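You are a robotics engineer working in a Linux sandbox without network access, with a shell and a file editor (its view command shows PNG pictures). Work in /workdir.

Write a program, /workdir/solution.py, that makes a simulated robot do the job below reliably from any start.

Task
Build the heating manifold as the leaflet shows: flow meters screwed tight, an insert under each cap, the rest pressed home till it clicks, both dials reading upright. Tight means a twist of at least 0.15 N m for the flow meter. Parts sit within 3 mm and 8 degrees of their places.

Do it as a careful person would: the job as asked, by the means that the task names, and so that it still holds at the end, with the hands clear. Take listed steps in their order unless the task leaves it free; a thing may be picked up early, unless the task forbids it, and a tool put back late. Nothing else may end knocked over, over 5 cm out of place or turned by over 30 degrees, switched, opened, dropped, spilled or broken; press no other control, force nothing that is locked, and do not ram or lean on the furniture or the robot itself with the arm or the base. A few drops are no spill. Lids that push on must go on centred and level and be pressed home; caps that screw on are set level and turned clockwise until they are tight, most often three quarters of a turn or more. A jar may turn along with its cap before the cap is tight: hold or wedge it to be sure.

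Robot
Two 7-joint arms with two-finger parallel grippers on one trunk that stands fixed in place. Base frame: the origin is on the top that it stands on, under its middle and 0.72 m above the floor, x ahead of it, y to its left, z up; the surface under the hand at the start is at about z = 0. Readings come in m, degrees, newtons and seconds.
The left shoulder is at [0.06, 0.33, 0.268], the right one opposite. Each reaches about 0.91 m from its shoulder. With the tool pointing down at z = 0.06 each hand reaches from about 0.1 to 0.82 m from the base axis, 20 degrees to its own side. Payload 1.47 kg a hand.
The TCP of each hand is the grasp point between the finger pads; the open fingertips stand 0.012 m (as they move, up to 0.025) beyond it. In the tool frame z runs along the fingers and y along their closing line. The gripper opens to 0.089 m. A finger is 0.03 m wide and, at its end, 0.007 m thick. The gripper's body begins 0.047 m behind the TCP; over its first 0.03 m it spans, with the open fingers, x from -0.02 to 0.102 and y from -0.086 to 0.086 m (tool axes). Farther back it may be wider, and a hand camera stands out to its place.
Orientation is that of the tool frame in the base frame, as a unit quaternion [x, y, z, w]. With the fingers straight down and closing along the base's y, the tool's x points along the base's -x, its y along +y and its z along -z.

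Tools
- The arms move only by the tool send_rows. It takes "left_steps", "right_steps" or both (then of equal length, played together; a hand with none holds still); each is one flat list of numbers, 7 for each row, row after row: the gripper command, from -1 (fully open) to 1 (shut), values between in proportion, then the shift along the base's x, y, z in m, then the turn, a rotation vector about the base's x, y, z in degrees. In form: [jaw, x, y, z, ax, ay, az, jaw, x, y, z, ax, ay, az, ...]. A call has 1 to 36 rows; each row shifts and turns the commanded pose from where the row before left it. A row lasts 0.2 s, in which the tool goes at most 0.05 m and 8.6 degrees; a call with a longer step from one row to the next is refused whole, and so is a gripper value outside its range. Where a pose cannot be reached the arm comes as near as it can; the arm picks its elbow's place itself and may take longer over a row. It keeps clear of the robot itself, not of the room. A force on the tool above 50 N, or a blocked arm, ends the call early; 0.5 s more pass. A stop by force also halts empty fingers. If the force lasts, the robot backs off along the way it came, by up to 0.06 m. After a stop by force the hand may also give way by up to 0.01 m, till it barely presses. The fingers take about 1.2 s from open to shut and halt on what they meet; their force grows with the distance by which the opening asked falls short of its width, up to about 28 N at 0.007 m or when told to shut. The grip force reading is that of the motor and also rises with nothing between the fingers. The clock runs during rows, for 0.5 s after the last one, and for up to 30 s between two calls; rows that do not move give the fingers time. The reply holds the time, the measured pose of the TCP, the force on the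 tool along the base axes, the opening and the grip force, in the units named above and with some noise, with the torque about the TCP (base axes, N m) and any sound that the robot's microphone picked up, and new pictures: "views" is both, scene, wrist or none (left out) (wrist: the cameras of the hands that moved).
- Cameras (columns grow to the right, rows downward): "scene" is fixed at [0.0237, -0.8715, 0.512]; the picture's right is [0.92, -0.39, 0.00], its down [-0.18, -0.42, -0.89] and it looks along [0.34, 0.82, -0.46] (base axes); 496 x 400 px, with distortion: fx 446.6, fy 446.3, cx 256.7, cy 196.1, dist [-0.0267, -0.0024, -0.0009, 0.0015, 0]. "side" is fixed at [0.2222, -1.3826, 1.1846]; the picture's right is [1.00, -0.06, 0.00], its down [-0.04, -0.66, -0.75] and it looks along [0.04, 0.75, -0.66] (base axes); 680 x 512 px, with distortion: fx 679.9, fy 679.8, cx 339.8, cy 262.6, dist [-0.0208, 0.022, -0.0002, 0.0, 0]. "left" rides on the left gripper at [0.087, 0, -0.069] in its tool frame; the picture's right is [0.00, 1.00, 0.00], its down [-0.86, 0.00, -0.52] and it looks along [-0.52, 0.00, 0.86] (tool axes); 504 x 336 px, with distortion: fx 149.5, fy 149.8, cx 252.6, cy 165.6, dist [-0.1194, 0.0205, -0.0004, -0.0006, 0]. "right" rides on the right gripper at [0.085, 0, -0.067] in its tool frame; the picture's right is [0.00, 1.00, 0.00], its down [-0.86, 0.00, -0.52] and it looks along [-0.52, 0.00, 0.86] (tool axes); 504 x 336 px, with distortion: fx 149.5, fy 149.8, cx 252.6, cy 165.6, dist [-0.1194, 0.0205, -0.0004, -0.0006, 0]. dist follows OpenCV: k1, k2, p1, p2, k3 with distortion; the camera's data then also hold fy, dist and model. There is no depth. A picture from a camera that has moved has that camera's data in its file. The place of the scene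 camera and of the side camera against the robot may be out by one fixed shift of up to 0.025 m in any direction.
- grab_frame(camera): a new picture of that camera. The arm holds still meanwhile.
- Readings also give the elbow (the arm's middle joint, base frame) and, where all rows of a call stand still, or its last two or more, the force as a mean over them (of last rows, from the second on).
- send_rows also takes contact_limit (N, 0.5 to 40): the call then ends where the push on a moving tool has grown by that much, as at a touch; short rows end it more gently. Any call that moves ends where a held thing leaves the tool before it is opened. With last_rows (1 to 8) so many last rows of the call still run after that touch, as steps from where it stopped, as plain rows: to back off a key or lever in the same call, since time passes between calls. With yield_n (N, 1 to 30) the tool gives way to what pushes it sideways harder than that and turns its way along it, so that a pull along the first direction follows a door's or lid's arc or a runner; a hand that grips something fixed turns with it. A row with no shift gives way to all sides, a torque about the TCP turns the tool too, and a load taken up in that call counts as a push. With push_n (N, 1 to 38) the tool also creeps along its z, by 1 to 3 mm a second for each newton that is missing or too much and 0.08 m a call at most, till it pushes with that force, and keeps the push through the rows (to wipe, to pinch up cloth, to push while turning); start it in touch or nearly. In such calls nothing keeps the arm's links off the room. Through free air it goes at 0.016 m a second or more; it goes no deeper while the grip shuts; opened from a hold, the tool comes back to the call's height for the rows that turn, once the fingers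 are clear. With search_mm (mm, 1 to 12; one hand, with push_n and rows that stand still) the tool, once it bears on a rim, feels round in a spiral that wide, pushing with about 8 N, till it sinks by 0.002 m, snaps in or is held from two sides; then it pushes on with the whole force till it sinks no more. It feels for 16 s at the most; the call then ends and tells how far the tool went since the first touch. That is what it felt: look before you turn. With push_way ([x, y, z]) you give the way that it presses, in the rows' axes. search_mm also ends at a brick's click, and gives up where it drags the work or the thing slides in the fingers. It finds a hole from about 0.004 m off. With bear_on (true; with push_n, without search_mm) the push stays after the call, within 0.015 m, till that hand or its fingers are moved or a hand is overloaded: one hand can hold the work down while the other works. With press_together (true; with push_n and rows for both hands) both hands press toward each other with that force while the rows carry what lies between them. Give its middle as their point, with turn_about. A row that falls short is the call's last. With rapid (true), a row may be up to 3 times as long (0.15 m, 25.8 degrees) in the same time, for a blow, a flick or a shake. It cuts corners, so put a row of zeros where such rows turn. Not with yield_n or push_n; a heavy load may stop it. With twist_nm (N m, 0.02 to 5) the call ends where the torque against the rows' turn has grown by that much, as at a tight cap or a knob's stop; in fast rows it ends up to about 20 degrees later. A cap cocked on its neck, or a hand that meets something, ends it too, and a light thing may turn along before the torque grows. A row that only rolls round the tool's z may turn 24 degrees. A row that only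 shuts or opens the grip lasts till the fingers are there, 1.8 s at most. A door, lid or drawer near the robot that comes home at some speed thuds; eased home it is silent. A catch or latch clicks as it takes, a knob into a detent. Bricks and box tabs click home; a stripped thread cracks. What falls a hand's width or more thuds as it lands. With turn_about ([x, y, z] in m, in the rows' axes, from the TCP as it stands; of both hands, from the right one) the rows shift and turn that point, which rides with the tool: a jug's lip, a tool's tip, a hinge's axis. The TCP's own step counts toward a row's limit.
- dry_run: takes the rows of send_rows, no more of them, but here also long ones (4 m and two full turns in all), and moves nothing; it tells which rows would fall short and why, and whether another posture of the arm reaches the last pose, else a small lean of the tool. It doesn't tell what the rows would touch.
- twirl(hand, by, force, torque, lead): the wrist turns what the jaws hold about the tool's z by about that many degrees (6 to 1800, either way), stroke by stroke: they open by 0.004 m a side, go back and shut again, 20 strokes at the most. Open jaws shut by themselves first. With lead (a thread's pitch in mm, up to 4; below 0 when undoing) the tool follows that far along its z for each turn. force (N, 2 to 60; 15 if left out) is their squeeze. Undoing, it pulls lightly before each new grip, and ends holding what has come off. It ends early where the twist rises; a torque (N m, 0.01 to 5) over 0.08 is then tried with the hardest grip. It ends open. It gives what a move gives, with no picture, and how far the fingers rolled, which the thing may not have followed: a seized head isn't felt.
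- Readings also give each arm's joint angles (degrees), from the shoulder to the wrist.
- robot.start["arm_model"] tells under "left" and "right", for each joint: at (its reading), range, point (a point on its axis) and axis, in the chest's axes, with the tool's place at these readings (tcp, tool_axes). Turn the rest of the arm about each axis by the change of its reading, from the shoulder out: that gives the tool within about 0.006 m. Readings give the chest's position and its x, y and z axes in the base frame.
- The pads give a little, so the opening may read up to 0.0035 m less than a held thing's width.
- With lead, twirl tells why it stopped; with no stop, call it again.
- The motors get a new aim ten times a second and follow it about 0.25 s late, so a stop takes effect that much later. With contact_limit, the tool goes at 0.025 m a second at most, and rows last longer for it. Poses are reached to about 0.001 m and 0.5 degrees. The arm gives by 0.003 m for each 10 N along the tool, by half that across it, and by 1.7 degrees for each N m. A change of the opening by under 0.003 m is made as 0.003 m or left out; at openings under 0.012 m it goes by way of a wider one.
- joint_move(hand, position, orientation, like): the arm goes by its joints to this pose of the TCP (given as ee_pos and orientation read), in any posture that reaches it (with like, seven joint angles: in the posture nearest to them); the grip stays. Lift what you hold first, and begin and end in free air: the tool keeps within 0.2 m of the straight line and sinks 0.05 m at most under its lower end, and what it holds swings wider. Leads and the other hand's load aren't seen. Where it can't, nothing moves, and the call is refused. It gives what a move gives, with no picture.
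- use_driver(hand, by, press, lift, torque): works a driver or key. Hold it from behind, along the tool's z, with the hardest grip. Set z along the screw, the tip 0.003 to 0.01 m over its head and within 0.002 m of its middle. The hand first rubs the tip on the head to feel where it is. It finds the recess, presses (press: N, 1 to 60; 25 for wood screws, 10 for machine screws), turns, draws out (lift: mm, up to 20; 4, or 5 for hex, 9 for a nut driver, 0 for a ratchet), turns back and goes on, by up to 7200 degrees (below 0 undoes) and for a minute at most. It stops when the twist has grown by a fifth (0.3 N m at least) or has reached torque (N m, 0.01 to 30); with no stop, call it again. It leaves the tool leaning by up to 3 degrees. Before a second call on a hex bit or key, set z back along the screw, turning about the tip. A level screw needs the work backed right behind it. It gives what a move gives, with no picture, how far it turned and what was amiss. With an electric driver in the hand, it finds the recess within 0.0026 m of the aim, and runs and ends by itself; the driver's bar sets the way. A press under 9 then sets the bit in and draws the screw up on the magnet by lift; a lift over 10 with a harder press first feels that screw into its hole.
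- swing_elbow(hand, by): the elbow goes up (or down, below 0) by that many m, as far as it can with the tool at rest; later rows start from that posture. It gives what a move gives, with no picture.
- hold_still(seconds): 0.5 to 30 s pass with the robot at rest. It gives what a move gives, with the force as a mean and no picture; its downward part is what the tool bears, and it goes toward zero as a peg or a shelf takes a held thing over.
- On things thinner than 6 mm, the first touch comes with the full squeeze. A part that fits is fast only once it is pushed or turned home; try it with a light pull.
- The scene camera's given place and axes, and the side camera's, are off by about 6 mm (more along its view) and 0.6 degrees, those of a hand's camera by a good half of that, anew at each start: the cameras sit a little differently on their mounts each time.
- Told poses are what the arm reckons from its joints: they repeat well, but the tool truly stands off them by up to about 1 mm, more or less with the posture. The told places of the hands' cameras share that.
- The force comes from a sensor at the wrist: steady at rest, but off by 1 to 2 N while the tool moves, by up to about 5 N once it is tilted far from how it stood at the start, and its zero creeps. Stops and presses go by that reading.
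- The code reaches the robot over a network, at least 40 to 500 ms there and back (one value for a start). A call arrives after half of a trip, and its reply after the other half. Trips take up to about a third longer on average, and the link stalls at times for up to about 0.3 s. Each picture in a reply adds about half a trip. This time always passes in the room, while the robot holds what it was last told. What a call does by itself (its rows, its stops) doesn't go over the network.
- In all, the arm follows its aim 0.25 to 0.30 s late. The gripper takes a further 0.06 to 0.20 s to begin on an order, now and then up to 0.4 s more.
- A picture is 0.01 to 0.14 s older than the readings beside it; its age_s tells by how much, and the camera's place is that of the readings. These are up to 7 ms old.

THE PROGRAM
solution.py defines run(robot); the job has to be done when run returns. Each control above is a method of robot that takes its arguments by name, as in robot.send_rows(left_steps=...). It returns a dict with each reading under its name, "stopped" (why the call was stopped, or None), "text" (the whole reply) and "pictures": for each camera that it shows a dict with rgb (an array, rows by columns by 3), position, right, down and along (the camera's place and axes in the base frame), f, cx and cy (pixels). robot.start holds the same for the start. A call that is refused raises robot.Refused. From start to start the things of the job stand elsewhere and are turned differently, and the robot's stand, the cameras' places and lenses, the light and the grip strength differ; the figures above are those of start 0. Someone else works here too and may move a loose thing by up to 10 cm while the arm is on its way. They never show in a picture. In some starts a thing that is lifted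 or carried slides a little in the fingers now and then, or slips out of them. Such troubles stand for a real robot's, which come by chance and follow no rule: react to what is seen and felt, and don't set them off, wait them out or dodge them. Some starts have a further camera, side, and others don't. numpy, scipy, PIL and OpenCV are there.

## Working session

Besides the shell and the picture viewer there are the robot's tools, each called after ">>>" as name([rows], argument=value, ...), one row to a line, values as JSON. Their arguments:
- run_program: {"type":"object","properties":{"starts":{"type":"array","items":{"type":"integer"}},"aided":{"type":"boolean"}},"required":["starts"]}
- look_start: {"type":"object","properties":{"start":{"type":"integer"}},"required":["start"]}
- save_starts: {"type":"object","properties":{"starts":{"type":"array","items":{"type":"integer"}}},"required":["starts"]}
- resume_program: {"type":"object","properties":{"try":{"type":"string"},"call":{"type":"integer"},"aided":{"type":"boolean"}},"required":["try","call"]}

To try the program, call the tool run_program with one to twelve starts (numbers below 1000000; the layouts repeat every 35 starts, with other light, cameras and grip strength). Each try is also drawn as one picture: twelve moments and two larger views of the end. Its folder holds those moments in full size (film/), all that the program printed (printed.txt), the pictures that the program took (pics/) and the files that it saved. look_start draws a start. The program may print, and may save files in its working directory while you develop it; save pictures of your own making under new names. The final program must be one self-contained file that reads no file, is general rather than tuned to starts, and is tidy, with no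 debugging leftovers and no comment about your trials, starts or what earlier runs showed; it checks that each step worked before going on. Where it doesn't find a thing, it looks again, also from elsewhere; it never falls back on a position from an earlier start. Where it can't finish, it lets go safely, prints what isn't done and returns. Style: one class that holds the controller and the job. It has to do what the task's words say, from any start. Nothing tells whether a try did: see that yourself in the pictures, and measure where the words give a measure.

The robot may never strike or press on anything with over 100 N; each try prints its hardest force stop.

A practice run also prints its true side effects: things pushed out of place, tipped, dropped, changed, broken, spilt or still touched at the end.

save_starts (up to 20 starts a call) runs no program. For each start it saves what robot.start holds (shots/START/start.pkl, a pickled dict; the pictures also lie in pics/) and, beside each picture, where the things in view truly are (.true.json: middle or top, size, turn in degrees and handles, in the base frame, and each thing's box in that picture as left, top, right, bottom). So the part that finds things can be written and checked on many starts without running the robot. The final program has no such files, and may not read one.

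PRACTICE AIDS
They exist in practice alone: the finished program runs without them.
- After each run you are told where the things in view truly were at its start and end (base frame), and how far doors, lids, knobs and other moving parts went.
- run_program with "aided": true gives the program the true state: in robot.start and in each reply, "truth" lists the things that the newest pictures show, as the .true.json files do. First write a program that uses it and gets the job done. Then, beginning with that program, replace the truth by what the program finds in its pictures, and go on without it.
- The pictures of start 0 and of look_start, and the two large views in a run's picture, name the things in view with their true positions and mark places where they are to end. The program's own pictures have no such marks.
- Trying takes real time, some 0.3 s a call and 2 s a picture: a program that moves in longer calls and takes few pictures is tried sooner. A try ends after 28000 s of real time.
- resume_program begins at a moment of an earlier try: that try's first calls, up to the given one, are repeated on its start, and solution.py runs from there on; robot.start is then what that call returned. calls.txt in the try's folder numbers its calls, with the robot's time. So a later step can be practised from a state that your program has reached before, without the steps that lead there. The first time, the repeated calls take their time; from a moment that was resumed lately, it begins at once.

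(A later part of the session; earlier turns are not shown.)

```bash
cd /workdir/src; cat c_see.py d_fit.py
```

```text
    # ---------------------------------------------------------------- cameras

    def make_view(self, hand, picture):
        """A hand camera's picture, balanced on the gripper's grey body, with its camera's data."""
        rgb = picture['rgb'].astype(np.float32)
        grey = np.median(rgb[-30:-5, 190:320].reshape(-1, 3), axis=0)
        gain = grey.mean() / grey
        rgb = np.minimum(rgb * gain, 255 * gain.min())
        view = Record(hand=hand, rgb=cv2.GaussianBlur(rgb, (0, 0), 0.6), tool=self.tool(hand), width=self.opening(hand),
                      position=np.array(picture['position'], float),
                      axes=np.array([picture[key] for key in ('right', 'down', 'along')], float),
                      focal=np.array([picture['f'], picture.get('fy', picture['f'])]),
                      centre=np.array([picture['cx'], picture['cy']]), dist=np.array(picture['dist'], float))
        view.free = self.finger_mask(view)
        return view

    def take_view(self, hand):
        reply = self.robot.grab_frame(camera=hand)
        self.truth = reply.get('truth')  #D
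        self.log('view', hand)  #D
        return self.make_view(hand, reply['pictures'][hand])

    def camera(self, view):
        """The true place and axes of a view's camera."""
        error = self.mount[view.hand]
        return view.position + error[:3] @ view.axes, cv2.Rodrigues(error[3:])[0] @ view.axes

    def project(self, view, points):
        origin, axes = self.camera(view)
        seen = (np.asarray(points) - origin) @ axes.T
        depth = np.maximum(seen[..., 2], 0.2 * np.linalg.norm(seen, axis=-1))
        x, y = seen[..., 0] / depth, seen[..., 1] / depth
        k1, k2, p1, p2, k3 = view.dist
        r2 = x * x + y * y
        gain = 1 + r2 * (k1 + r2 * (k2 + r2 * k3))
        bent = [x * gain + 2 * p1 * x * y + p2 * (r2 + 2 * x * x), y * gain + p1 * (r2 + 2 * y * y) + 2 * p2 * x * y]
        return np.stack(bent, -1) * view.focal + view.centre

    def sample(self, view, image, points):
        """An image's values where these points of the room show in it; zero outside."""
        at = self.project(view, points).astype(np.float32)
        return cv2.remap(image, at[..., 0], at[..., 1], cv2.INTER_LINEAR)

    @staticmethod
    def plane(xs, ys, z):
        return np.stack(np.meshgrid(xs, ys, [z], indexing='ij'), -1)[:, :, 0]

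    @staticmethod
    def bench_mask(view):
        red, green, blue = cv2.split(cv2.GaussianBlur(view.rgb, (0, 0), 1.0))
        mask = ((green > 1.06 * np.maximum(red, blue)) & (green > 25)).astype(np.float32)
        return cv2.morphologyEx(mask, cv2.MORPH_OPEN, np.ones((5, 5), np.uint8)) * view.free

    def note_bench(self, view):
        """Adds the green bench that a view shows to the map; the wall and the leaflet stand where it ends."""
        self.bench |= self.sample(view, self.bench_mask(view), self.plane(self.bench_x, self.bench_y, 0)) > 0.5
        self.left_edge = self.bench_y[self.bench.sum(0) > 15].max(initial=0.47)
        around = self.plane(np.arange(-18, 19) * BENCH_CELL, np.arange(-46, 47) * BENCH_CELL, 0)
        within = (self.bench_x > 0.4) & (self.bench_x < 0.65)
        astray = 0 if self.manifold is None else 2 * np.maximum(np.abs(self.bench_y - self.manifold[1, 3]) - 0.1, 0)
        best = 0.3
        for yaw in range(-16, 17, 2):
            x, y, _ = np.moveaxis(around @ self.turn(2, yaw), -1, 0)
            front, behind = ((np.abs(y) < LEAFLET_HALF) & (np.abs(x - middle) < 0.015) for middle in (-0.015, 0.015))
            score = cv2.filter2D(self.bench.astype(np.float32), -1, front / front.sum() - 2 * behind / behind.sum())
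            score = score[within] - astray
            i, j = np.unravel_index(score.argmax(), score.shape)
            if score[i, j] > best:
                best, self.leaflet = score[i, j], self.pose(self.bench_x[within][i], self.bench_y[j], 0, yaw)

    def spot_manifold(self, views):
        """The rough pose of the manifold: where the two rows of brass ports show best."""
        cell = 0.003
        xs, ys = np.arange(0.1, 0.6, cell), np.arange(-0.6, 0.7, cell)
        radius = np.hypot(*np.mgrid[-10:11, -10:11]) * cell
        inner, outer = radius < 0.014, (radius > 0.018) & (radius < 0.026)
        kernel = (inner / inner.sum() - outer / outer.sum()).astype(np.float32)
        spots = 0
        for view in views:
            red, green, blue = cv2.split(view.rgb)
            brass = np.clip((np.minimum(red, 1.3 * green) - blue) / (view.rgb.max(2) + 15), 0, 1)
            brass[FREE_ROWS:] = 0
            spots = np.maximum(spots, cv2.filter2D(self.sample(view, brass, self.plane(xs, ys, 0.07)), -1, kernel))
        best, pose = 0, None
        for yaw in range(-15, 16):
            shifts = self.apply(self.pose(yaw=yaw), [(x, y, 0) for x in (-BAR, BAR) for y in PORTS]) / cell
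            score = np.mean([cv2.warpAffine(spots, np.float32([[1, 0, -dy], [0, 1, -dx]]), spots.shape[::-1])
                             for dx, dy, _ in shifts], axis=0)
            i, j = np.unravel_index(score.argmax(), score.shape)
            if score[i, j] > best:
                best, pose = score[i, j], self.pose(xs[i], ys[j], 0, yaw)
        return pose

    def viewpoints(self, hand, spot, height):
        """Poses and postures from which a hand's camera looks down on a spot, the handiest first."""
        room, tool = self.room(hand), self.carried_balls(hand)
        found = []
        for yaw in range(0, 360, 30):
            point = spot[:2] + 0.02 * self.turn(2, yaw)[:2, 0]
            point[0] = np.clip(point[0], 0.18, 0.45)
            for side, nearest, farthest in ((-MIRROR[hand], 0.22, 2), (MIRROR[hand], 0.28, 0.62)):
                base = SHOULDER[:2] * (1, side)
                reach = np.linalg.norm(point - base)
                point = base + (point - base) * np.clip(reach, nearest, farthest) / reach
            pose = self.pose(*point, height, yaw, 180)
            joints, cost = self.postures(hand, pose)
            if not len(joints):
                continue
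            joints = joints[cost.argmin()]
            behind = (spot[:2] - point) @ pose[:2, 0]
            off = np.linalg.norm(spot[:2] - point) + 2 * max(-0.04 - behind, 0)
            if self.clearance(hand, joints, room, tool)[0] > 0.025:
                effort = cost.min() + 0.1 * np.linalg.norm(joints - self.joints(hand))
                found.append(Record(pose=pose, joints=joints, yaw=yaw, off=off, cost=effort + 400 * off))
        return sorted(found, key=lambda option: option.cost)

    def look_at(self, hand, spot, height=0.2, unlike=()):
        """A view of a spot from above, turned away from the given earlier views."""
        self.take_over(hand)
        options = self.viewpoints(hand, np.asarray(spot), height)
        for option in options:
            apart = [abs((option.yaw - self.yaw(view.tool) + 180) % 360 - 180) for view in unlike]
            option.cost += 2 * max(90 - min(apart, default=90), 0)
        for option in sorted(options, key=lambda option: option.cost)[:4]:
            if self.travel(hand, option.joints, option.pose):
                return self.take_view(hand)
        return None

    # ---------------------------------------------------------------- fitting outlines

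    def finger_mask(self, view):
        """The pixels that the gripper leaves free."""
        free = np.ones(view.rgb.shape[:2], np.uint8)
        points = self.tool_balls(view.width)[:FINGER_BALLS, :3]
        for side in (-1, 1):
            finger = points[side * points[:, 1] > 0]
            for piece in (finger[finger[:, 2] > -0.02], finger[finger[:, 2] < -0.01]):
                at = self.project(view, self.apply(view.tool, piece))
                cv2.fillConvexPoly(free, cv2.convexHull(at.round().astype(np.int32)), 0)
        free[FREE_ROWS:] = free[:3] = 0
        free[:, :20] = free[:, -20:] = 0
        return cv2.erode(free, np.ones((5, 5), np.uint8))

    def in_sight(self, view, points, cover):
        """Which points show in a view: clear of the gripper, and not behind the given columns."""
        column, row = self.project(view, points).round().astype(int).T
        clear = view.free[np.clip(row, 0, view.free.shape[0] - 1), np.clip(column, 0, view.free.shape[1] - 1)] > 0
        if cover is None or not len(points):
            return clear
        rays = self.camera(view)[0] - points
        rays /= np.linalg.norm(rays, axis=1, keepdims=True)
        along = points[:, None] + rays[:, None] * np.arange(0.006, 0.13, 0.008)[:, None]
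        near = cover[np.linalg.norm(cover[:, :2] - points[0, :2], axis=1) < 0.15 + cover[:, 3:5].max(1)]
        return clear & np.all(self.column_gaps(near, along.reshape(-1, 3)).reshape(len(points), -1) > 0.001, axis=1)

    def outline(self, view, shape, pose, cover=None):
        """Points on the visible outline of each coloured piece, with their pixels and outward directions."""
        origin = self.camera(view)[0]
        hulls = []
        for piece in shape:
            points = self.apply(pose, piece.points)
            at = self.project(view, points)
            corners = cv2.convexHull(at.astype(np.float32), returnPoints=False).ravel()
            side = np.roll(at[corners], -1, 0) - at[corners]
            length = np.linalg.norm(side, axis=1) + 1e-9
            hulls.append(Record(piece=piece, points=piece.points[corners], at=at[corners], length=length,
                                out=side[:, ::-1] * (1, -1) / length[:, None], far=np.linalg.norm(points.mean(0) - origin)))
        found = []
        for hull in hulls:
            if not hull.piece.traced:
                continue
            run = np.r_[0, np.cumsum(hull.length)]
            steps = np.linspace(0, run[-1], int(np.clip(run[-1] / 2, 12, 60)), endpoint=False) + 0.3
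            k = np.minimum(np.searchsorted(run, steps, 'right') - 1, len(hull.length) - 1)
            share = ((steps - run[k]) / hull.length[k])[:, None]
            points = hull.points[k] * (1 - share) + np.roll(hull.points, -1, 0)[k] * share
            at = self.project(view, self.apply(pose, points))
            keep = self.in_sight(view, self.apply(pose, points), cover)
            for other in hulls:
                merged = other.piece.traced and other.piece.colour == hull.piece.colour
                if keep.any() and other is not hull and (merged or other.far < hull.far):
                    keep &= ((at[:, None] - other.at) * other.out).sum(2).max(1) > 0.7
            if keep.any():
                found.append((hull.piece.colour, points[keep], at[keep], hull.out[k][keep]))
        return found

    def edges(self, view, shape, pose, reach, cover):
        """For each outline point, the colour's edge next to it. Rows: the point, the edge, its direction, its weight."""
        steps = np.arange(-reach - 1, reach + 1.01, 0.5)
        rows = [np.zeros((0, 8))]
        for colour, points, at, out in self.outline(view, shape, pose, cover):
            line = (at[:, None] + out[:, None] * steps[:, None]).astype(np.float32)
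            rgb = cv2.remap(view.rgb, line[..., 0], line[..., 1], cv2.INTER_LINEAR, borderMode=cv2.BORDER_REPLICATE)
            level = rgb.max(2) + 15
            by_hue = colour == 'gilt' or reach > 2 and colour in ('brass', 'red', 'blue')
            value = rgb @ TINT[colour] - 1.5 * (colour == 'grey') * np.ptp(rgb, axis=2)
            value *= 100 / (level if by_hue else level.mean(1, keepdims=True))
            fall = value[:, :-4] - value[:, 4:]
            k = np.clip(fall.argmax(1), 1, fall.shape[1] - 2)
            before, peak, after = (fall[np.arange(len(k)), k + d] for d in (-1, 0, 1))
            shift = steps[k + 2] + 0.25 * np.clip((after - before) / (2 * peak - before - after + 1e-6), -1, 1)
            weight = (peak >= np.maximum(before, after)) * (peak > 5) * np.clip(peak / 15, 0, 1)
            rows.append(np.c_[points, at + out * shift[:, None], out, weight])
        return np.concatenate(rows)

    def fit(self, views, shape, pose_of, spread, cover=None, reaches=(4, 3, 2, 1.5, 1.5), trust=0.3):
        """Fits the numbers that pose_of takes, each from zero, to the views.

        Returns them, the share of the outline that lies on an edge, and the count of outline points.
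        """
        def misfit(numbers):
            pose = pose_of(numbers)
            return np.concatenate([((self.project(view, self.apply(pose, rows[:, :3])) - rows[:, 3:5]) * rows[:, 5:7]).sum(1)
                                   for view, rows in zip(views, found)])

        scaled = np.zeros(len(spread))
        for reach in reaches:
            found = [self.edges(view, shape, pose_of(scaled * spread), reach, cover) for view in views]
            weight = np.concatenate(found)[:, 7]
            for _ in range(3):
                off = misfit(scaled * spread)
                slopes = np.array([misfit((scaled + 0.01 * unit) * spread) - off for unit in np.eye(len(spread))]) / 0.01
                weighted = slopes * weight ** 2 / (1 + (3 * off / reach) ** 2)
                scaled -= np.linalg.solve(weighted @ slopes.T + trust * np.eye(len(spread)), weighted @ off + trust * scaled)
        on_edge = (np.abs(misfit(scaled * spread)) < 1.0) & (weight > 0)
        return scaled * spread, on_edge.sum() / max(len(on_edge), 1), len(on_edge)

    def calibrate(self, views):
        """Fits the manifold's pose and the cameras' mounts together, to views of the empty ports; gives the fit's share."""
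        rough = self.manifold

        def pose_of(numbers):
            self.mount = {'right': numbers[3:9], 'left': numbers[9:]}
            return rough @ self.pose(*numbers[:2], 0, numbers[2])

        spread = np.r_[0.01, 0.01, 2.0, np.tile([0.003, 0.003, 0.006, 0.007, 0.007, 0.007], 2)]
        numbers, share, count = self.fit(views, self.brass_shape(), pose_of, spread, None, (9, 7, 5, 3, 2, 1.5, 1.5), 10)
        self.manifold = pose_of(numbers)
        self.log('calibrated', share, count, self.manifold[:2, 3], self.yaw(self.manifold), self.mount)  #D
        return share
```

```bash
cd /workdir/src; cat e_find.py e_stray.py
```

```text
    # ---------------------------------------------------------------- finding the parts

    @staticmethod
    def colour_maps(view):
        """For each colour, how surely each free pixel has it."""
        red, green, blue = cv2.split(view.rgb)
        level = view.rgb.max(2) + 5
        hue = {colour: view.rgb @ np.float32(TINT[colour]) / level for colour in ('red', 'blue', 'gilt')}
        maps = {'red': np.minimum(hue['red'] / 0.15 + 0.2, (blue / (green + 5) - 0.65) / 0.1),
                'blue': (hue['blue'] - 0.12) / 0.2,
                'gilt': np.minimum((hue['gilt'] - 0.17) / 0.12, (red - 0.95 * green) / level / 0.05),
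                'white': 1.4 - 10 * np.ptp(view.rgb, axis=2) / level,
                'wood': np.minimum((red - 1.08 * green) / level / 0.05, (green - 1.06 * blue) / level / 0.05)}
        return {colour: np.clip(value, 0, 1) * view.free for colour, value in maps.items()}

    @staticmethod
    def ring_mean(image, inner, outer):
        """The mean of a map of the bench over a ring around each of its cells."""
        span = int(outer / CELL) + 1
        radius = np.hypot(*np.mgrid[-span:span + 1, -span:span + 1]) * CELL
        kernel = ((radius >= inner) & (radius <= outer)).astype(np.float32)
        return cv2.filter2D(image, -1, kernel / kernel.sum())

    def note_blocks(self, view, wood, window):
        """Brings the map of the wooden blocks up to date: wood shows both at their top's height and at their foot's."""
        planes = [self.plane(self.cells_x, self.cells_y[window], z) for z in (0, BLOCK_TOP)]
        bench, cells = self.bench_mask(view), self.wood[:, window]
        cells[np.min([self.sample(view, wood, plane) for plane in planes], axis=0) > 0.5] = 1
        cells[np.max([self.sample(view, bench, plane) for plane in planes], axis=0) > 0.5] = 0
        solid = cv2.morphologyEx(self.wood, cv2.MORPH_OPEN, np.ones((3, 3), np.uint8))
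        solid = cv2.morphologyEx(solid, cv2.MORPH_CLOSE, np.ones((7, 7), np.uint8))
        self.blocks = []
        for contour in cv2.findContours(solid, cv2.RETR_EXTERNAL, cv2.CHAIN_APPROX_SIMPLE)[0]:
            (i, j), (a, b), yaw = cv2.minAreaRect(np.ascontiguousarray(contour[:, 0, ::-1]))
            if min(a, b) * CELL > 0.04 and cv2.contourArea(contour) * CELL ** 2 > 0.002:
                self.blocks.append((self.cells_x[0] + i * CELL, self.cells_y[0] + j * CELL, yaw,
                                    (a + 2) * CELL / 2, (b + 2) * CELL / 2, 0, BLOCK_TOP))

    def on_block(self, point, within):
        return bool(self.blocks) and self.column_gaps(np.array(self.blocks), point[None] * (1, 1, 0)).min() < within

    def guesses(self, view, maps, xs, ys):
        """Places where a part may stand, from the colours at the height of its top."""
        def level(colour, z):
            return self.sample(view, maps[colour], self.plane(xs, ys, z))

        mean = self.ring_mean
        gilt, vent, face = level('gilt', 0.033), level('white', 0.058), level('white', 0.04)
        scores = {('cap', 'blue'): mean(level('blue', 0.016), 0, 0.019),
                  ('flow meter', 'red'): mean(level('red', 0.041), 0, 0.015),
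                  ('valve insert', None): 1.5 * (mean(gilt, 0, 0.011) - mean(gilt, 0.016, 0.022)),
                  ('air vent', None): mean(vent, 0, 0.016) - 0.5 * mean(vent, 0.022, 0.028)}
        for colour in ('red', 'blue'):
            scores['handle', colour] = 2 * mean(level(colour, 0.012), 0, 0.016)
            scores['thermometer', colour] = np.minimum(mean(face, 0, 0.017), 8 * mean(level(colour, 0.038), 0.016, 0.023))
        for (kind, colour), score in scores.items():
            score = cv2.GaussianBlur(score, (0, 0), 1.5)
            peaks = np.argwhere((score > 0.25) & (score == cv2.dilate(score, np.ones((13, 13), np.uint8))))
            for i, j in peaks[np.argsort(-score[tuple(peaks.T)])][:12]:
                yaw = 0
                if kind == 'handle':
                    around = np.arange(-0.03, 0.0301, CELL)
                    patch = self.sample(view, maps[colour], self.plane(xs[i] + around, ys[j] + around, 0.014))
                    moments = cv2.moments(patch * (np.hypot(around, around[:, None]) < 0.03))
                    yaw = -np.degrees(np.arctan2(2 * moments['mu11'], moments['mu20'] - moments['mu02'])) / 2
                yield kind, colour, self.pose(xs[i], ys[j], KINDS[kind].rest, yaw)

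    def cover(self, without=None):
        """The columns that may hide something from a camera."""
        columns = BASES + self.columns(self.steel_shape() + self.brass_shape(), self.manifold)
        for part in self.parts:
            if part.fitted and part is not without:
                columns += self.columns(part.shape, part.pose)
        return np.array(columns)

    def measure(self, view, kind, colour, guess, cover, expected=False):
        """Fits a part that stands near a guessed pose; None where its outline isn't there."""
        shape = self.shape(kind, colour)
        spread = (0.004, 0.004, 8.0 if kind == 'handle' else 0.0)
        numbers, share, count = self.fit([view], shape, lambda n: guess @ self.pose(n[0], n[1], 0, n[2]), spread, cover)
        pose = guess @ self.pose(numbers[0], numbers[1], 0, numbers[2])
        if share < (0.56 if count > 45 else 0.66) - 0.13 * expected or count < 16 or np.hypot(*numbers[:2]) > 0.012:
            return None
        distance = np.linalg.norm(pose[:3, 3] - view.position)
        if kind == 'thermometer' and distance < 0.24:
            pose = pose @ self.pose(yaw=self.dial_turn(view, pose))
        return Record(kind=kind, colour=colour, shape=shape, pose=pose, tilt=0, fitted=False, astray=False, share=share,
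                      count=count, view=view, distance=distance, failures=[])

    def dial_turn(self, view, pose):
        """How far a dial's face is turned from the given pose, by the marks on it; zero where they don't show."""
        cell, half = 0.0005, 40
        around = np.arange(-half, half + 1) * cell
        grey = self.sample(view, view.rgb.mean(2), self.apply(pose, self.plane(around, around, 0.034)))
        face = (np.hypot(around, around[:, None]) < 0.0145).astype(np.float32)
        paper = cv2.GaussianBlur(grey * face, (0, 0), 5) / (cv2.GaussianBlur(face, (0, 0), 5) + 1e-6)
        ink = cv2.GaussianBlur(face * (1 - grey / (paper + 1)), (0, 0), 1.5)
        angle, radius, darkness = DIAL_MARKS.T
        turns = np.arange(-180.0, 180.0)
        marks = (self.turn(2, turns[:, None] + angle)[..., :2, 0] * radius[:, None] / cell + half).astype(np.float32)
        score = np.max([cv2.remap(ink, marks[..., 1] + j, marks[..., 0] + i, cv2.INTER_LINEAR) @ darkness
                        for i, j in product(range(-4, 5), repeat=2)], axis=0)
        best = turns[score.argmax()]
        rival = score[np.abs((turns - best + 180) % 360 - 180) > 25].max()
        self.log('marks', best, score.max(), rival / score.max())  #D
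        return best if score.max() > 0.3 and rival < 0.92 * score.max() else 0.0

    def find_parts(self, view):
        """The loose parts that a view shows."""
        window = np.abs(self.cells_y - view.tool[1, 3]) < 0.28
        window = slice(window.argmax(), window.argmax() + window.sum())
        maps, cover = self.colour_maps(view), self.cover()
        self.note_blocks(view, maps['wood'], window)
        found = [self.measure(view, part.kind, part.colour, part.pose, cover, True) for part in self.loose()
                 if np.linalg.norm(part.pose[:3, 3] - view.position) < 0.35]
        known = [part.pose[:2, 3] for part in found if part and part.share > 0.8]
        for kind, colour, guess in self.guesses(view, maps, self.cells_x, self.cells_y[window]):
            foot = guess[None, :3, 3] * (1, 1, 0)
            if self.on_block(foot[0], 0.002) != (KINDS[kind].rest > 0) \
                    or any(np.linalg.norm(foot[0, :2] - place) < 0.02 for place in known):
                continue
            if self.leaflet_gaps(foot)[0] > -0.015 and self.column_gaps(cover, foot + 0.04 * UP).min() > 0.002:
                found.append(self.measure(view, kind, colour, guess, cover))
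        parts = []
        for part in sorted(filter(None, found), key=lambda part: -part.share * np.sqrt(part.count)):
            if all(np.linalg.norm(part.pose[:2, 3] - other.pose[:2, 3]) > 0.022 for other in parts):
                parts.append(part)
        return parts

    def loose(self, job=None):
        """The parts that lie ready, or only those for one job."""
        return [part for part in self.parts if not (part.fitted or part.astray or part is self.held)
                and (job is None or (part.kind, part.colour) == (job.kind, job.colour))]

    def shown(self, view, part, cover):
        """The share of a part that nothing hides from a view."""
        return self.in_sight(view, self.part_balls(part, part.pose)[:, :3], cover).mean()

    def notice(self, view):
        """Brings the list of loose parts up to date with a view."""
        self.note_bench(view)
        found, cover = self.find_parts(view), self.cover()
        for stray in (part for part in self.parts if part.astray):
            found = [new for new in found if np.linalg.norm(new.pose[:2, 3] - stray.pose[:2, 3]) > 0.04]
        for part in self.loose():
            match = next((new for new in found if np.linalg.norm(new.pose[:2, 3] - part.pose[:2, 3]) < 0.015), None)
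            if match:
                found = [new for new in found if new is not match]
                moved = np.linalg.norm(match.pose[:2, 3] - part.pose[:2, 3]) > 0.006
                if moved or match.distance < max(part.distance, 0.24):
                    vars(part).update(vars(match), failures=part.failures)
            elif np.linalg.norm(part.pose[:3, 3] - view.position) < 0.3 \
                    and self.shown(view, part, cover) > 0.9:
                self.log('gone', part.kind, part.colour, part.pose[:3, 3])  #D
                self.forget(part)
        for part in found:  #D
            self.log('new', part.kind, part.colour, part.pose[:3, 3], round(part.share, 2), part.count)  #D
        self.parts += found

    def forget(self, part):
        self.parts = [other for other in self.parts if other is not part]

    # ---------------------------------------------------------------- finding a fallen part

    def paint(self, view, pieces):
        """The hue that these pieces, each with its pose, give each pixel of a view."""
        canvas, origin = np.zeros_like(view.free), self.camera(view)[0]
        placed = [(HUES[piece.colour], self.apply(pose, piece.points)) for piece, pose in pieces]
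        for hue, points in sorted(placed, key=lambda piece: -np.linalg.norm(piece[1].mean(0) - origin)):
            cv2.fillConvexPoly(canvas, cv2.convexHull(self.project(view, points).round().astype(np.int32)), hue)
        return canvas

    def known_pieces(self):
        """All that is known to stand on the bench, piece by piece, with the poses."""
        things = [(part.shape, part.pose) for part in self.parts] + [(self.steel_shape() + self.brass_shape(), self.manifold)]
        things += [([self.disc('grey', radius + 0.008, 0, min(top, 0.1), x, y)], np.eye(4)) for x, y, *_, radius, top in BASES]
        if self.leaflet is not None:
            sheet = self.box('white', (0, 0.01), np.linspace(-LEAFLET_HALF, LEAFLET_HALF, 9), np.linspace(0, LEAFLET_HEIGHT, 7))
            things.append(([sheet], self.leaflet @ self.pose(pitch=LEAFLET_LEAN)))
        return [(piece, pose) for shape, pose in things for piece in shape]

    def note_evidence(self, view):
        """Rates for each hue how far a pixel speaks for a stray part or against it; what is known counts as nothing."""
        maps, light = self.colour_maps(view), view.rgb @ np.float32((0.3, 0.6, 0.1))
        green = np.clip(((view.rgb[..., 1] - view.rgb[..., 0]) / (view.rgb.max(2) + 5) - 0.025) / 0.04, 0, 1 - maps['blue'])
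        ground = np.maximum(green, maps['wood'] * (1 - maps['gilt']))
        ground_light = cv2.GaussianBlur(light * ground, (0, 0), 15) / (cv2.GaussianBlur(ground, (0, 0), 15) + 1e-6)
        black = np.clip((0.6 - light / (ground_light + 1)) / 0.2, 0, 1)
        grey = 1 - np.max([ground, black, maps['red'], maps['blue'], maps['gilt']], axis=0)
        hues = np.array([0 * light, maps['red'], maps['blue'] * (1 - 0.7 * black), maps['gilt'], grey, black])
        known = self.known_pieces()
        view.open = view.free * (self.paint(view, known) == 0)
        view.evidence = (hues - (1 - hues) * np.maximum(ground, 0.5 * view.open)) * view.free
        for hue in range(1, len(hues)):
            alike = self.paint(view, [(piece, pose) for piece, pose in known if HUES[piece.colour] == hue or hue >= HUES['grey']])
            view.evidence[hue] = np.minimum(view.evidence[hue], cv2.dilate(alike, np.ones((7, 7), np.uint8)) == 0)
        view.evidence[0] = 0

    def likeness(self, views, shape, pose):
        """How many pixels speak for a part in this pose, less those against it; and how many could."""
        score = area = 0
        for view in views:
            canvas = self.paint(view, [(piece, pose) for piece in shape])
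            x, y, width, height = cv2.boundingRect(canvas)
            window = np.s_[..., max(y - 4, 0):y + height + 4, max(x - 4, 0):x + width + 4]
            hues, evidence = canvas[window], view.evidence[window]
            around = (cv2.dilate(hues, np.ones((7, 7), np.uint8)) > 0) & (hues == 0)
            score += np.take_along_axis(evidence, hues[None], 0).sum()
            score -= evidence[HUES[shape[0].colour]][around].clip(0).sum()
            area += np.where(view.open[window], 1, 0.3)[hues > 0].sum()
        return score, area

    def lying(self, shape, x, y, z, yaw, tilt):
        """The pose of a part with the middle of its main piece at a point."""
        return self.pose(x, y, z, yaw, tilt) @ self.pose(*-shape[0].points.mean(0))

    def lying_height(self, shape, tilt):
        """How high the middle of a part's main piece is above what it lies on."""
        return -min(self.apply(self.lying(shape, 0, 0, 0, 0, tilt), piece.points)[:, 2].min() for piece in shape)

    def stray_spots(self, views, shape, middle, reach, heights, least=0.06):
        """The places at which the views show a patch of a part's main colour that nothing explains, the likeliest first."""
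        around = np.arange(-reach, reach, CELL)
        grid = np.array([self.plane(middle[0] + around, middle[1] + around, z) for z in heights])
        scores = np.zeros(grid.shape[:3])
        for view, (level, plane) in product(views, enumerate(grid)):
            patches = self.sample(view, view.evidence[HUES[shape[0].colour]].clip(0), plane)
            scores[level] += cv2.GaussianBlur(patches, (0, 0), 5) - 2 * self.ring_mean(patches, 0.032, 0.044) - plane[0, 0, 2]
        for _ in range(3):
            spot = grid.reshape(-1, 3)[scores.argmax()]
            if scores.max() > least and self.leaflet_gaps(spot[None])[0] > 0:
                self.best = scores.max()  #D
                yield spot
            scores[np.linalg.norm(grid[..., :2] - spot[:2], axis=3) < 0.04] = 0

    def fit_stray(self, views, kind, colour, spot):
        """How a part lies whose main piece is near a spot; None where the views don't bear that out."""
        shape = self.shape(kind, colour)

        def rated(numbers):
            return self.likeness(views, shape, self.lying(shape, *numbers))[0], *numbers

        def improved(best, spread):
            for shrink in np.linspace(1, 0.1, 100):
                best = max(best, rated(best[1:] + shrink * self.dice.normal(0, spread) * (self.dice.random(5) < 0.6)))
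            return best

        def fitted(point, tilts, spread):
            for _ in range(2):
                turns = [rated((*point, yaw, tilt)) for yaw in ALL_ROUND for tilt in tilts]
                rival = max(turn for turn in turns if np.cos(np.radians(turn[4] - max(turns)[4])) < 0.4)
                best = max(improved(turn, spread) for turn in (max(turns), rival))
                point = best[1:4]
            return best

        rests = [(tilt, 0) for tilt in KINDS[kind].tilts]
        if spot[2] > KINDS[kind].seat:
            rests += [(0, KINDS[kind].seat + KINDS[kind].catch)]
        elif self.on_block(spot, 0.01):
            rests += [(tilt, BLOCK_TOP) for tilt in KINDS[kind].tilts] + [(0, KINDS[kind].rest)]
        fits = [fitted((*spot[:2], support + self.lying_height(shape, tilt)), [tilt], (0.004, 0.004, 0, 15, 0))
                for tilt, support in rests]
        plain = max(fits)
        spread = (0.003, 0.003, 0.004, 12, 12)
        odd = max(improved(plain, spread), fitted(spot, range(0, 181, 30), spread))
        score, *middle, yaw, tilt = odd if odd[0] > 1.15 * plain[0] else plain
        tilt = (tilt + 180) % 360 - 180
        pose = self.lying(shape, *middle, yaw + 180 * (tilt < 0), abs(tilt))
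        share = score / max(self.likeness(views, shape, pose)[1], 1)
        self.log('stray', kind, np.array(plain[1:4]), np.array(plain[4:]), round(float(plain[0])), np.array(odd[1:4]), np.array(odd[4:]), round(float(odd[0])), float(share))  #D
        self.info = (plain, odd, sorted(fits), share)  #D
        if share < 0.3:
            return None
        return Record(kind=kind, colour=colour, shape=shape, pose=pose, tilt=abs(tilt) if abs(tilt) > 6 else 0, fitted=False,
                      astray=True, view=None, distance=1)

    def examine(self, kind, colour, spot, views):
        """Looks at a spot from close by and from two sides; gives the fallen part that lies there, if any."""
        close = []
        for height in (0.125, 0.125, 0.17, 0.17, 0.21, 0.21):
            if len(close) < 2:
                close += filter(None, [self.view_of(spot, height, close)])
        for view in close:
            self.note_evidence(view)
        views = views + close
        for middle in self.stray_spots(views, self.shape(kind, colour), spot, 0.06, np.arange(0.01, 0.11, 0.008)):
            return self.fit_stray(views, kind, colour, middle) if len(views) > 1 else None
        return None

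    def find_stray(self, kind, colour, spot):
        """Looks for a fallen part, from a spot on outwards."""
        places = self.plane((0.2, 0.42), np.arange(-0.7, min(self.left_edge, 0.8), 0.2), 0).reshape(-1, 3)
        views, examined = [], []
        for place in [spot, spot, *sorted(places, key=lambda place: np.linalg.norm(place - spot))]:
            view = self.view_of(place, 0.2, views[-1:])
            if view is None:
                continue
            views.append(view)
            self.note_evidence(view)
            least = 0.06 if len(views) == 2 else 0.18
            for patch in self.stray_spots([view], self.shape(kind, colour), view.tool[:3, 3], 0.25, [0.02], least):
                if any(np.linalg.norm(patch - old) < 0.04 for old in examined):
                    continue
                self.log('patch', patch, float(self.best))  #D
                examined.append(patch)
                part = self.examine(kind, colour, patch, [view])
                if part:
                    return part
        return None
```

```bash
cd /workdir/src; sed -n 1,300p f_job.py
```

```text
    # ---------------------------------------------------------------- planning grasps

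    def grasp(self, grip, yaw, lean=0, offset=0.0):
        """The tool's pose on an upright part, with the part's axis this far along the fingers' width."""
        pose, tip = self.pose(yaw=yaw, pitch=180 + lean), self.fingertip(grip.width)
        pose[:3, 3] = -pose[:3, :3] @ (offset, 0, tip - 0.006)
        corners = self.apply(pose, [(-FINGER_HALF, 0, tip), (FINGER_HALF, 0, tip)])
        return self.shifted(pose, UP * (grip.tip - corners[:, 2].min()))

    def styles(self, grips):
        """The ways to lean and shift these grips so that the fingers still cover enough of the part, the plainest first."""
        styles = []
        for grip in grips:
            for lean, offset in product(range(-grip.lean, grip.lean + 1, 15), grip.offsets):
                edge = self.apply(self.grasp(grip, 0, lean, offset), (offset, 0, self.fingertip(grip.width)))
                if grip.top - edge[2] > 0.0042:
                    price = 1.5 * abs(lean) + 4000 * (abs(offset) - abs(grip.offsets[0])) + 20 * grips.index(grip)
                    styles.append(Record(grip=grip, lean=lean, offset=offset, price=price))
        return sorted(styles, key=lambda style: style.price)

    def station(self, hand, pose, width, room, load, least_lift):
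        """How an arm gets straight down to a pose from free air above it, and at what cost; None where it can't."""
        tool = self.tool_balls(width)
        placed = self.moved_balls(pose, tool)
        shaft = [placed[FINGER_BALLS:] + (0, 0, lift, 0.008) for lift in np.arange(0.04, 0.21 - pose[2, 3], 0.04)]
        gaps = self.gaps(room, np.concatenate([placed] + shaft)).min(0)
        if gaps.min() < 0.0005:
            return None
        crowding = ((np.maximum(0.008 - gaps, 0) / 0.001) ** 2).sum()
        hover = self.free_above(pose, np.r_[tool, load], room, least_lift)
        joints, cost = self.postures(hand, pose)
        options = []
        for flipped in (False, True):
            family = np.flatnonzero((np.abs(joints[:, 4]) > 90) == flipped)
            if not len(family):
                continue
            best = family[cost[family].argmin()]
            above = self.posture_near(hand, hover, joints[best])
            if above is None or np.abs(above - joints[best]).max() > 45:
                continue
            balls = self.arm_balls(hand, [joints[best], above])
            gap = min(self.gaps(room, balls[:, :12], False).min(), self.gaps(room, balls[:, 12:]).min())
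            if gap > 0.008:
                effort = cost[best] + 1000 * max(0.03 - gap, 0) + 0.3 * np.abs(above - joints[best]).max()
                options.append(Record(hand=hand, pose=pose, hover=hover, joints=above, width=width, cost=crowding + effort))
        return min(options, key=lambda option: option.cost, default=None)

    def free_above(self, pose, balls, room, least_lift):
        """The lowest pose straight above this one at which the gripper is well clear of everything."""
        for lift in np.arange(least_lift, 0.13, 0.01):
            if self.gaps(room, self.moved_balls(self.shifted(pose, lift * UP), balls), False)[:, :-3].min() > 0.012:
                break
        return self.shifted(pose, lift * UP)

    def place_options(self, hand, job, part, hold, grip):
        """The stations at which a hand that holds a part like this can seat it."""
        room, turns = self.room(hand, part), job.turns or np.array(ALL_ROUND) - self.yaw(job.seat @ np.linalg.inv(hold))
        poses = [job.seat @ self.pose(yaw=turn, pitch=job.tilt) @ np.linalg.inv(hold) for turn in turns]
        stations = [self.station(hand, pose, grip.width + 0.009, room, self.part_balls(part, hold), job.travel + 0.02)
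                    for pose in poses]
        return [self.burden(station, job.failures) for station in stations if station]

    def burden(self, station, failures):
        """Makes a station dearer for each like one that has failed."""
        for hand, pose in failures:
            if hand == station.hand:
                station.cost += 15 + 60 * (pose[:3, 2] @ station.pose[:3, 2] > 0.99) * (pose[:3, 0] @ station.pose[:3, 0] > 0.5) \
                    + 300 * self.alike(pose, station.pose, 0.02, 10)
        return station

    def pick_options(self, hand, part, style):
        """The stations at which a hand can take a part in this style."""
        room = self.room(hand, part)
        stand = part.pose if part.kind == 'handle' else self.pose(*part.pose[:3, 3])
        for yaw in style.grip.yaws:
            pose = stand @ self.grasp(style.grip, yaw, style.lean, style.offset)
            for spare, price in ((0.012, 0), (0.007, 60)):
                station = self.station(hand, pose, style.grip.width + spare, room, np.zeros((0, 4)), 0.055)
                if station:
                    there = self.alike(self.tool(hand), station.hover, 0.015, 8)
                    station.cost += style.price + price + 25 * (hand != self.active) + 15 * (not there) \
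                        + 0.05 * np.linalg.norm(station.joints - self.joints(hand))
                    yield Record(**vars(self.burden(station, part.failures)), part=part, grip=style.grip, there=there)
                    break

    def plan_pick(self, job, parts):
        """The best grasp on one of these parts, among those that can also seat it."""
        best = None
        for style in self.styles([GRIPS[job.kind]] + BLADE_GRIPS * (job.kind == 'handle' and not job.fitting)):
            if best and style.price > best.cost - 25:
                break
            for hand in MIRROR:
                places = None
                for part in parts:
                    if np.linalg.norm(part.pose[:2, 3] - SHOULDER[:2] * (1, MIRROR[hand])) > 0.72 + 0.004 * abs(style.lean):
                        continue
                    for plan in self.pick_options(hand, part, style):
                        if best and plan.cost > best.cost:
                            continue
                        if places is None or job.kind in KEYED:
                            places = self.place_options(hand, job, part, np.linalg.inv(plan.pose) @ part.pose, style.grip)
                        plan.cost += min((place.cost + 0.05 * np.linalg.norm(place.joints - plan.joints)
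                                          for place in places), default=np.inf)
                        if plan.cost < (best.cost if best else np.inf):
                            best = plan
                            best.style = (style.grip.width, round(self.yaw(plan.pose)), style.lean, style.offset)  #D
        return best

    def rescue_grasps(self, part, job):
        """The ways to hold a fallen part that keep the gripper off the bench, both here and at a job's tilt."""
        height = self.lying_height(part.shape, part.tilt)
        now, then = self.lying(part.shape, 0, 0, height, 0, part.tilt), self.pose(z=job.seat[2, 3], pitch=job.tilt)
        points = self.apply(now, np.concatenate([piece.points for piece in part.shape]))
        tilting, grasps = abs(job.tilt - part.tilt) > 1, []
        for yaw in (0, 180) if tilting or self.stands_round(part) else ALL_ROUND:
            across = points @ self.turn(2, yaw)[:, 1]
            grip = Record(width=np.ptp(across))
            closed = grip.width if yaw % 180 == 0 else GRIPS[part.kind].width
            balls, skew = self.tool_balls(closed), abs((yaw + 90) % 180 - 90)
            for lean, offset, depth in product(range(-75, 76, 15), OFFSETS, (0.008, 0.004, 0.001)):
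                hold = self.pose(offset, -across.min() - grip.width / 2, self.fingertip(closed) - depth) \
                    @ np.linalg.inv(self.pose(0, 0, height, yaw, 180 + lean)) @ now
                tools = [pose @ np.linalg.inv(hold) for pose in (now, then)]
                gaps = np.array([(self.apply(tool, balls[:, :3])[:, 2] - balls[:, 3]).min() for tool in tools])
                if gaps.min() > 0.0008:
                    price = 150 * sum(1 + tool[2, 2] for tool in tools) + 3000 * abs(offset) - 7000 * depth \
                        + 8000 * np.maximum(0.004 - gaps, 0).sum() + min(skew, 45)
                    grasps.append(Record(grip=grip, hold=hold, price=price, style=(yaw, lean, offset, depth)))
        return sorted(grasps, key=lambda grasp: grasp.price)

    @staticmethod
    def stands_round(part):
        """Whether a part looks the same from all sides."""
        return part.tilt % 180 == 0 and part.kind != 'handle'

    def plan_rescue(self, part, jobs):
        """The best grasp on a fallen part with which one of these like jobs can lay it down."""
        middle, plans = self.apply(part.pose, part.shape[0].points.mean(0)), []
        headings = range(0, 360, 30) if self.stands_round(part) else [self.yaw(part.pose)]
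        rooms = {hand: self.room(hand, part) for hand in MIRROR}
        for grasp, hand in product(self.rescue_grasps(part, jobs[0]), MIRROR):
            if len(plans) >= 8:
                break
            poses = [self.lying(part.shape, *middle, yaw, part.tilt) @ np.linalg.inv(grasp.hold) for yaw in headings]
            picks = [self.station(hand, pose, grasp.grip.width + 0.01, rooms[hand], np.zeros((0, 4)), 0.055) for pose in poses]
            pick = min((self.burden(pick, part.failures) for pick in picks if pick), key=lambda pick: pick.cost, default=None)
            for job in jobs if pick else []:
                places = self.place_options(hand, job, part, grasp.hold, grasp.grip)
                if places:
                    pick.cost += grasp.price + min(place.cost for place in places)
                    plans.append(Record(**vars(pick), **vars(grasp), part=part, job=job))
                    break
        return min(plans, key=lambda plan: plan.cost, default=None)

    def plan_next_rescue(self, part):
        """The plan that lays a fallen part on a free spot as upright as one grip allows."""
        # A part without a stem rights itself from a tilt near one in which it can lie.
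        slants = (0,) if KINDS[part.kind].rest else (0, 25, 45)
        tilts = [rest + slant for rest in KINDS[part.kind].tilts if rest < part.tilt - 20 for slant in slants[:2 + rest // 90]]
        return next(filter(None, (self.plan_rescue(part, list(self.free_spots(part, tilt))) for tilt in tilts + [part.tilt])), None)

    def way_out(self, hand, part):
        """The sideways shift after which a gripped part rises clear of the manifold."""
        columns = np.array(self.columns(self.steel_shape(), self.manifold))
        outline = self.apply(part.pose, np.concatenate([piece.points for piece in part.shape])) + 0.009 * UP
        room, tool = self.room(hand, part), self.moved_balls(self.tool(hand), self.tool_balls(self.opening(hand)))
        best, least = np.zeros(3), min(self.gaps(room, tool).min(), 0.002) - 0.0005
        for distance in np.arange(0.002, 0.03, 0.002):
            gap = self.column_gaps(columns, outline + best).min()
            if gap > (0.002 if KINDS[part.kind].rest else 0.007):
                break
            for shift in distance * self.turn(2, ALL_ROUND)[:, :, 0]:
                wider = self.column_gaps(columns, outline + shift).min()
                if wider > gap and self.gaps(room, tool + (*shift[:2], 0.002, 0)).min() > least:
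                    best, gap = shift, wider
        return best

    # ---------------------------------------------------------------- the job

    def locate(self, overviews):
        """Takes close views of the manifold that these views show; tells whether both cameras could be calibrated on it."""
        for view in overviews:
            self.note_bench(view)
        self.manifold, views = self.spot_manifold(overviews), []
        if self.manifold is None:
            return False
        for hand in MIRROR:
            own = []
            for y, height in ((-0.22, 0.2), (-0.05, 0.135), (0.05, 0.15), (0.22, 0.2)):
                own += filter(None, [self.look_at(hand, self.apply(self.manifold, (0, y, 0)), height, own[-2:])])
            views += own
        for view in views:
            self.note_bench(view)
        if not views or self.calibrate(views) < 0.6:
            self.manifold, self.mount = None, {hand: np.zeros(6) for hand in MIRROR}
            return False
        for view in views:
            self.notice(view)
        return True

    def survey(self):
        """Finds the manifold, from other places too if the first pictures don't show it."""
        for hand in MIRROR:
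            self.set_jaws(hand, FULL_OPENING)
        overviews = [self.first_views[hand] for hand in MIRROR]
        for y in (0.15, -0.15, 0.35, -0.35):
            if self.locate(overviews):
                return
            overviews = overviews[-1:] + list(filter(None, [self.look_at('left' if y > 0 else 'right', (0.3, y, 0), 0.33)]))
        raise RuntimeError('the manifold was not found')

    def search(self, job, height=0.2):
        """Looks over the bench until all the parts that this job and its like still need are found."""
        needed = sum(not other.done for other in self.jobs if (other.kind, other.colour) == (job.kind, job.colour))
        side = 1 if job.kind in ('flow meter', 'valve insert') else -1
        for x, y in SEARCH_SPOTS:
            if len(self.loose(job)) >= needed:
                return
            view = self.view_of(self.apply(self.manifold, (x, side * y, 0)), height)
            if view:
                self.notice(view)

    def view_of(self, spot, height, unlike=()):
        """A view of a spot by the hand that gets there best."""
        def awkward(hand):
            reach = np.linalg.norm(spot[:2] - SHOULDER[:2] * (1, MIRROR[hand]))
            return max(reach - 0.6, 0.2 - reach, 0) + 0.02 * (hand != self.active)

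        return next(filter(None, (self.look_at(hand, spot, height, unlike) for hand in sorted(MIRROR, key=awkward))), None)

    def holds(self, hand, grip):
        return -0.005 < self.opening(hand) - grip.width < 0.003

    def approach(self, job):
        """Brings a hand above a part for the job and measures the part from there; gives the grasp's plan."""
        plan = self.plan_pick(job, self.loose(job))
        for _ in range(5):
            if plan is None:
                return None
            hand, part = plan.hand, plan.part
            self.log('plan', hand, part.kind, part.pose[:3, 3], plan.style, round(plan.cost), plan.joints)  #D
            self.take_over(hand)
            self.set_jaws(hand, plan.width)
            if self.travel(hand, plan.joints, plan.hover):
                view = self.take_view(hand)
                self.notice(view)
                self.check(part, 'hover')  #D
                if part.view is view:
                    width, plan = plan.width, self.plan_pick(job, [part])
                    if plan and plan.there and plan.width == width:
                        return plan
                    continue
                if part.failures:
                    self.forget(part)
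            part.failures.append((hand, plan.pose))
            plan = self.plan_pick(job, self.loose(job))
        return None

    def still_there(self, hand, part):
        """Looks at a part between the open fingers: whether it is where it was, and if so, where exactly."""
        view, cover = self.take_view(hand), self.cover()
        seen = self.measure(view, part.kind, part.colour, part.pose, cover, True)
        if seen is None:
            return bool(part.failures) or self.shown(view, part, cover) < 0.6
        self.log('low', (seen.pose - part.pose)[:3, 3] @ view.tool[:3, :3] * 1000, seen.share, seen.count, self.yaw(seen.pose))  #D
        self.check(seen, 'low')  #D
        shift = self.difference(seen.pose, part.pose)[0]
        if np.linalg.norm(shift) > 0.005:
            return False
        part.pose = self.shifted(seen.pose, shift / 2)
        return True

    def fetch(self, job):
        """Picks up a part for the job, and tells whether a hand holds it."""
        plan = self.approach(job)
        if plan and not self.take(plan):
            self.notice(self.take_view(plan.hand))
        return self.held is not None

    def take(self, plan):
        """Goes down from above a part, grips it and raises it into free air; tells whether that worked."""
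        hand, part = plan.hand, plan.part
        above = self.shifted(plan.pose, UP * (self.tool(hand)[2, 3] - plan.pose[2, 3]))
        ready = self.glide(hand, [above, plan.pose], 0.005, True, contact_limit=6) and (part.astray or self.still_there(hand, part))
        part.failures.append((hand, plan.pose))
        if ready:
            self.set_jaws(hand, 0)
            part.grip = Record(width=max(self.opening(hand) + 0.001, 0.008)) if part.astray else plan.grip
            if self.holds(hand, part.grip):
                part.hold = plan.hold if part.astray else np.linalg.inv(self.tool(hand)) @ part.pose
                self.lift(hand, part)
                return True
            self.set_jaws(hand, plan.width)
        self.log('MISSED')  #D
        self.glide(hand, [above], 0.012)
        return False

    def lift(self, hand, part):
        """Raises a gripped part into free air."""
        part.hold[1, 3] *= part.astray
```

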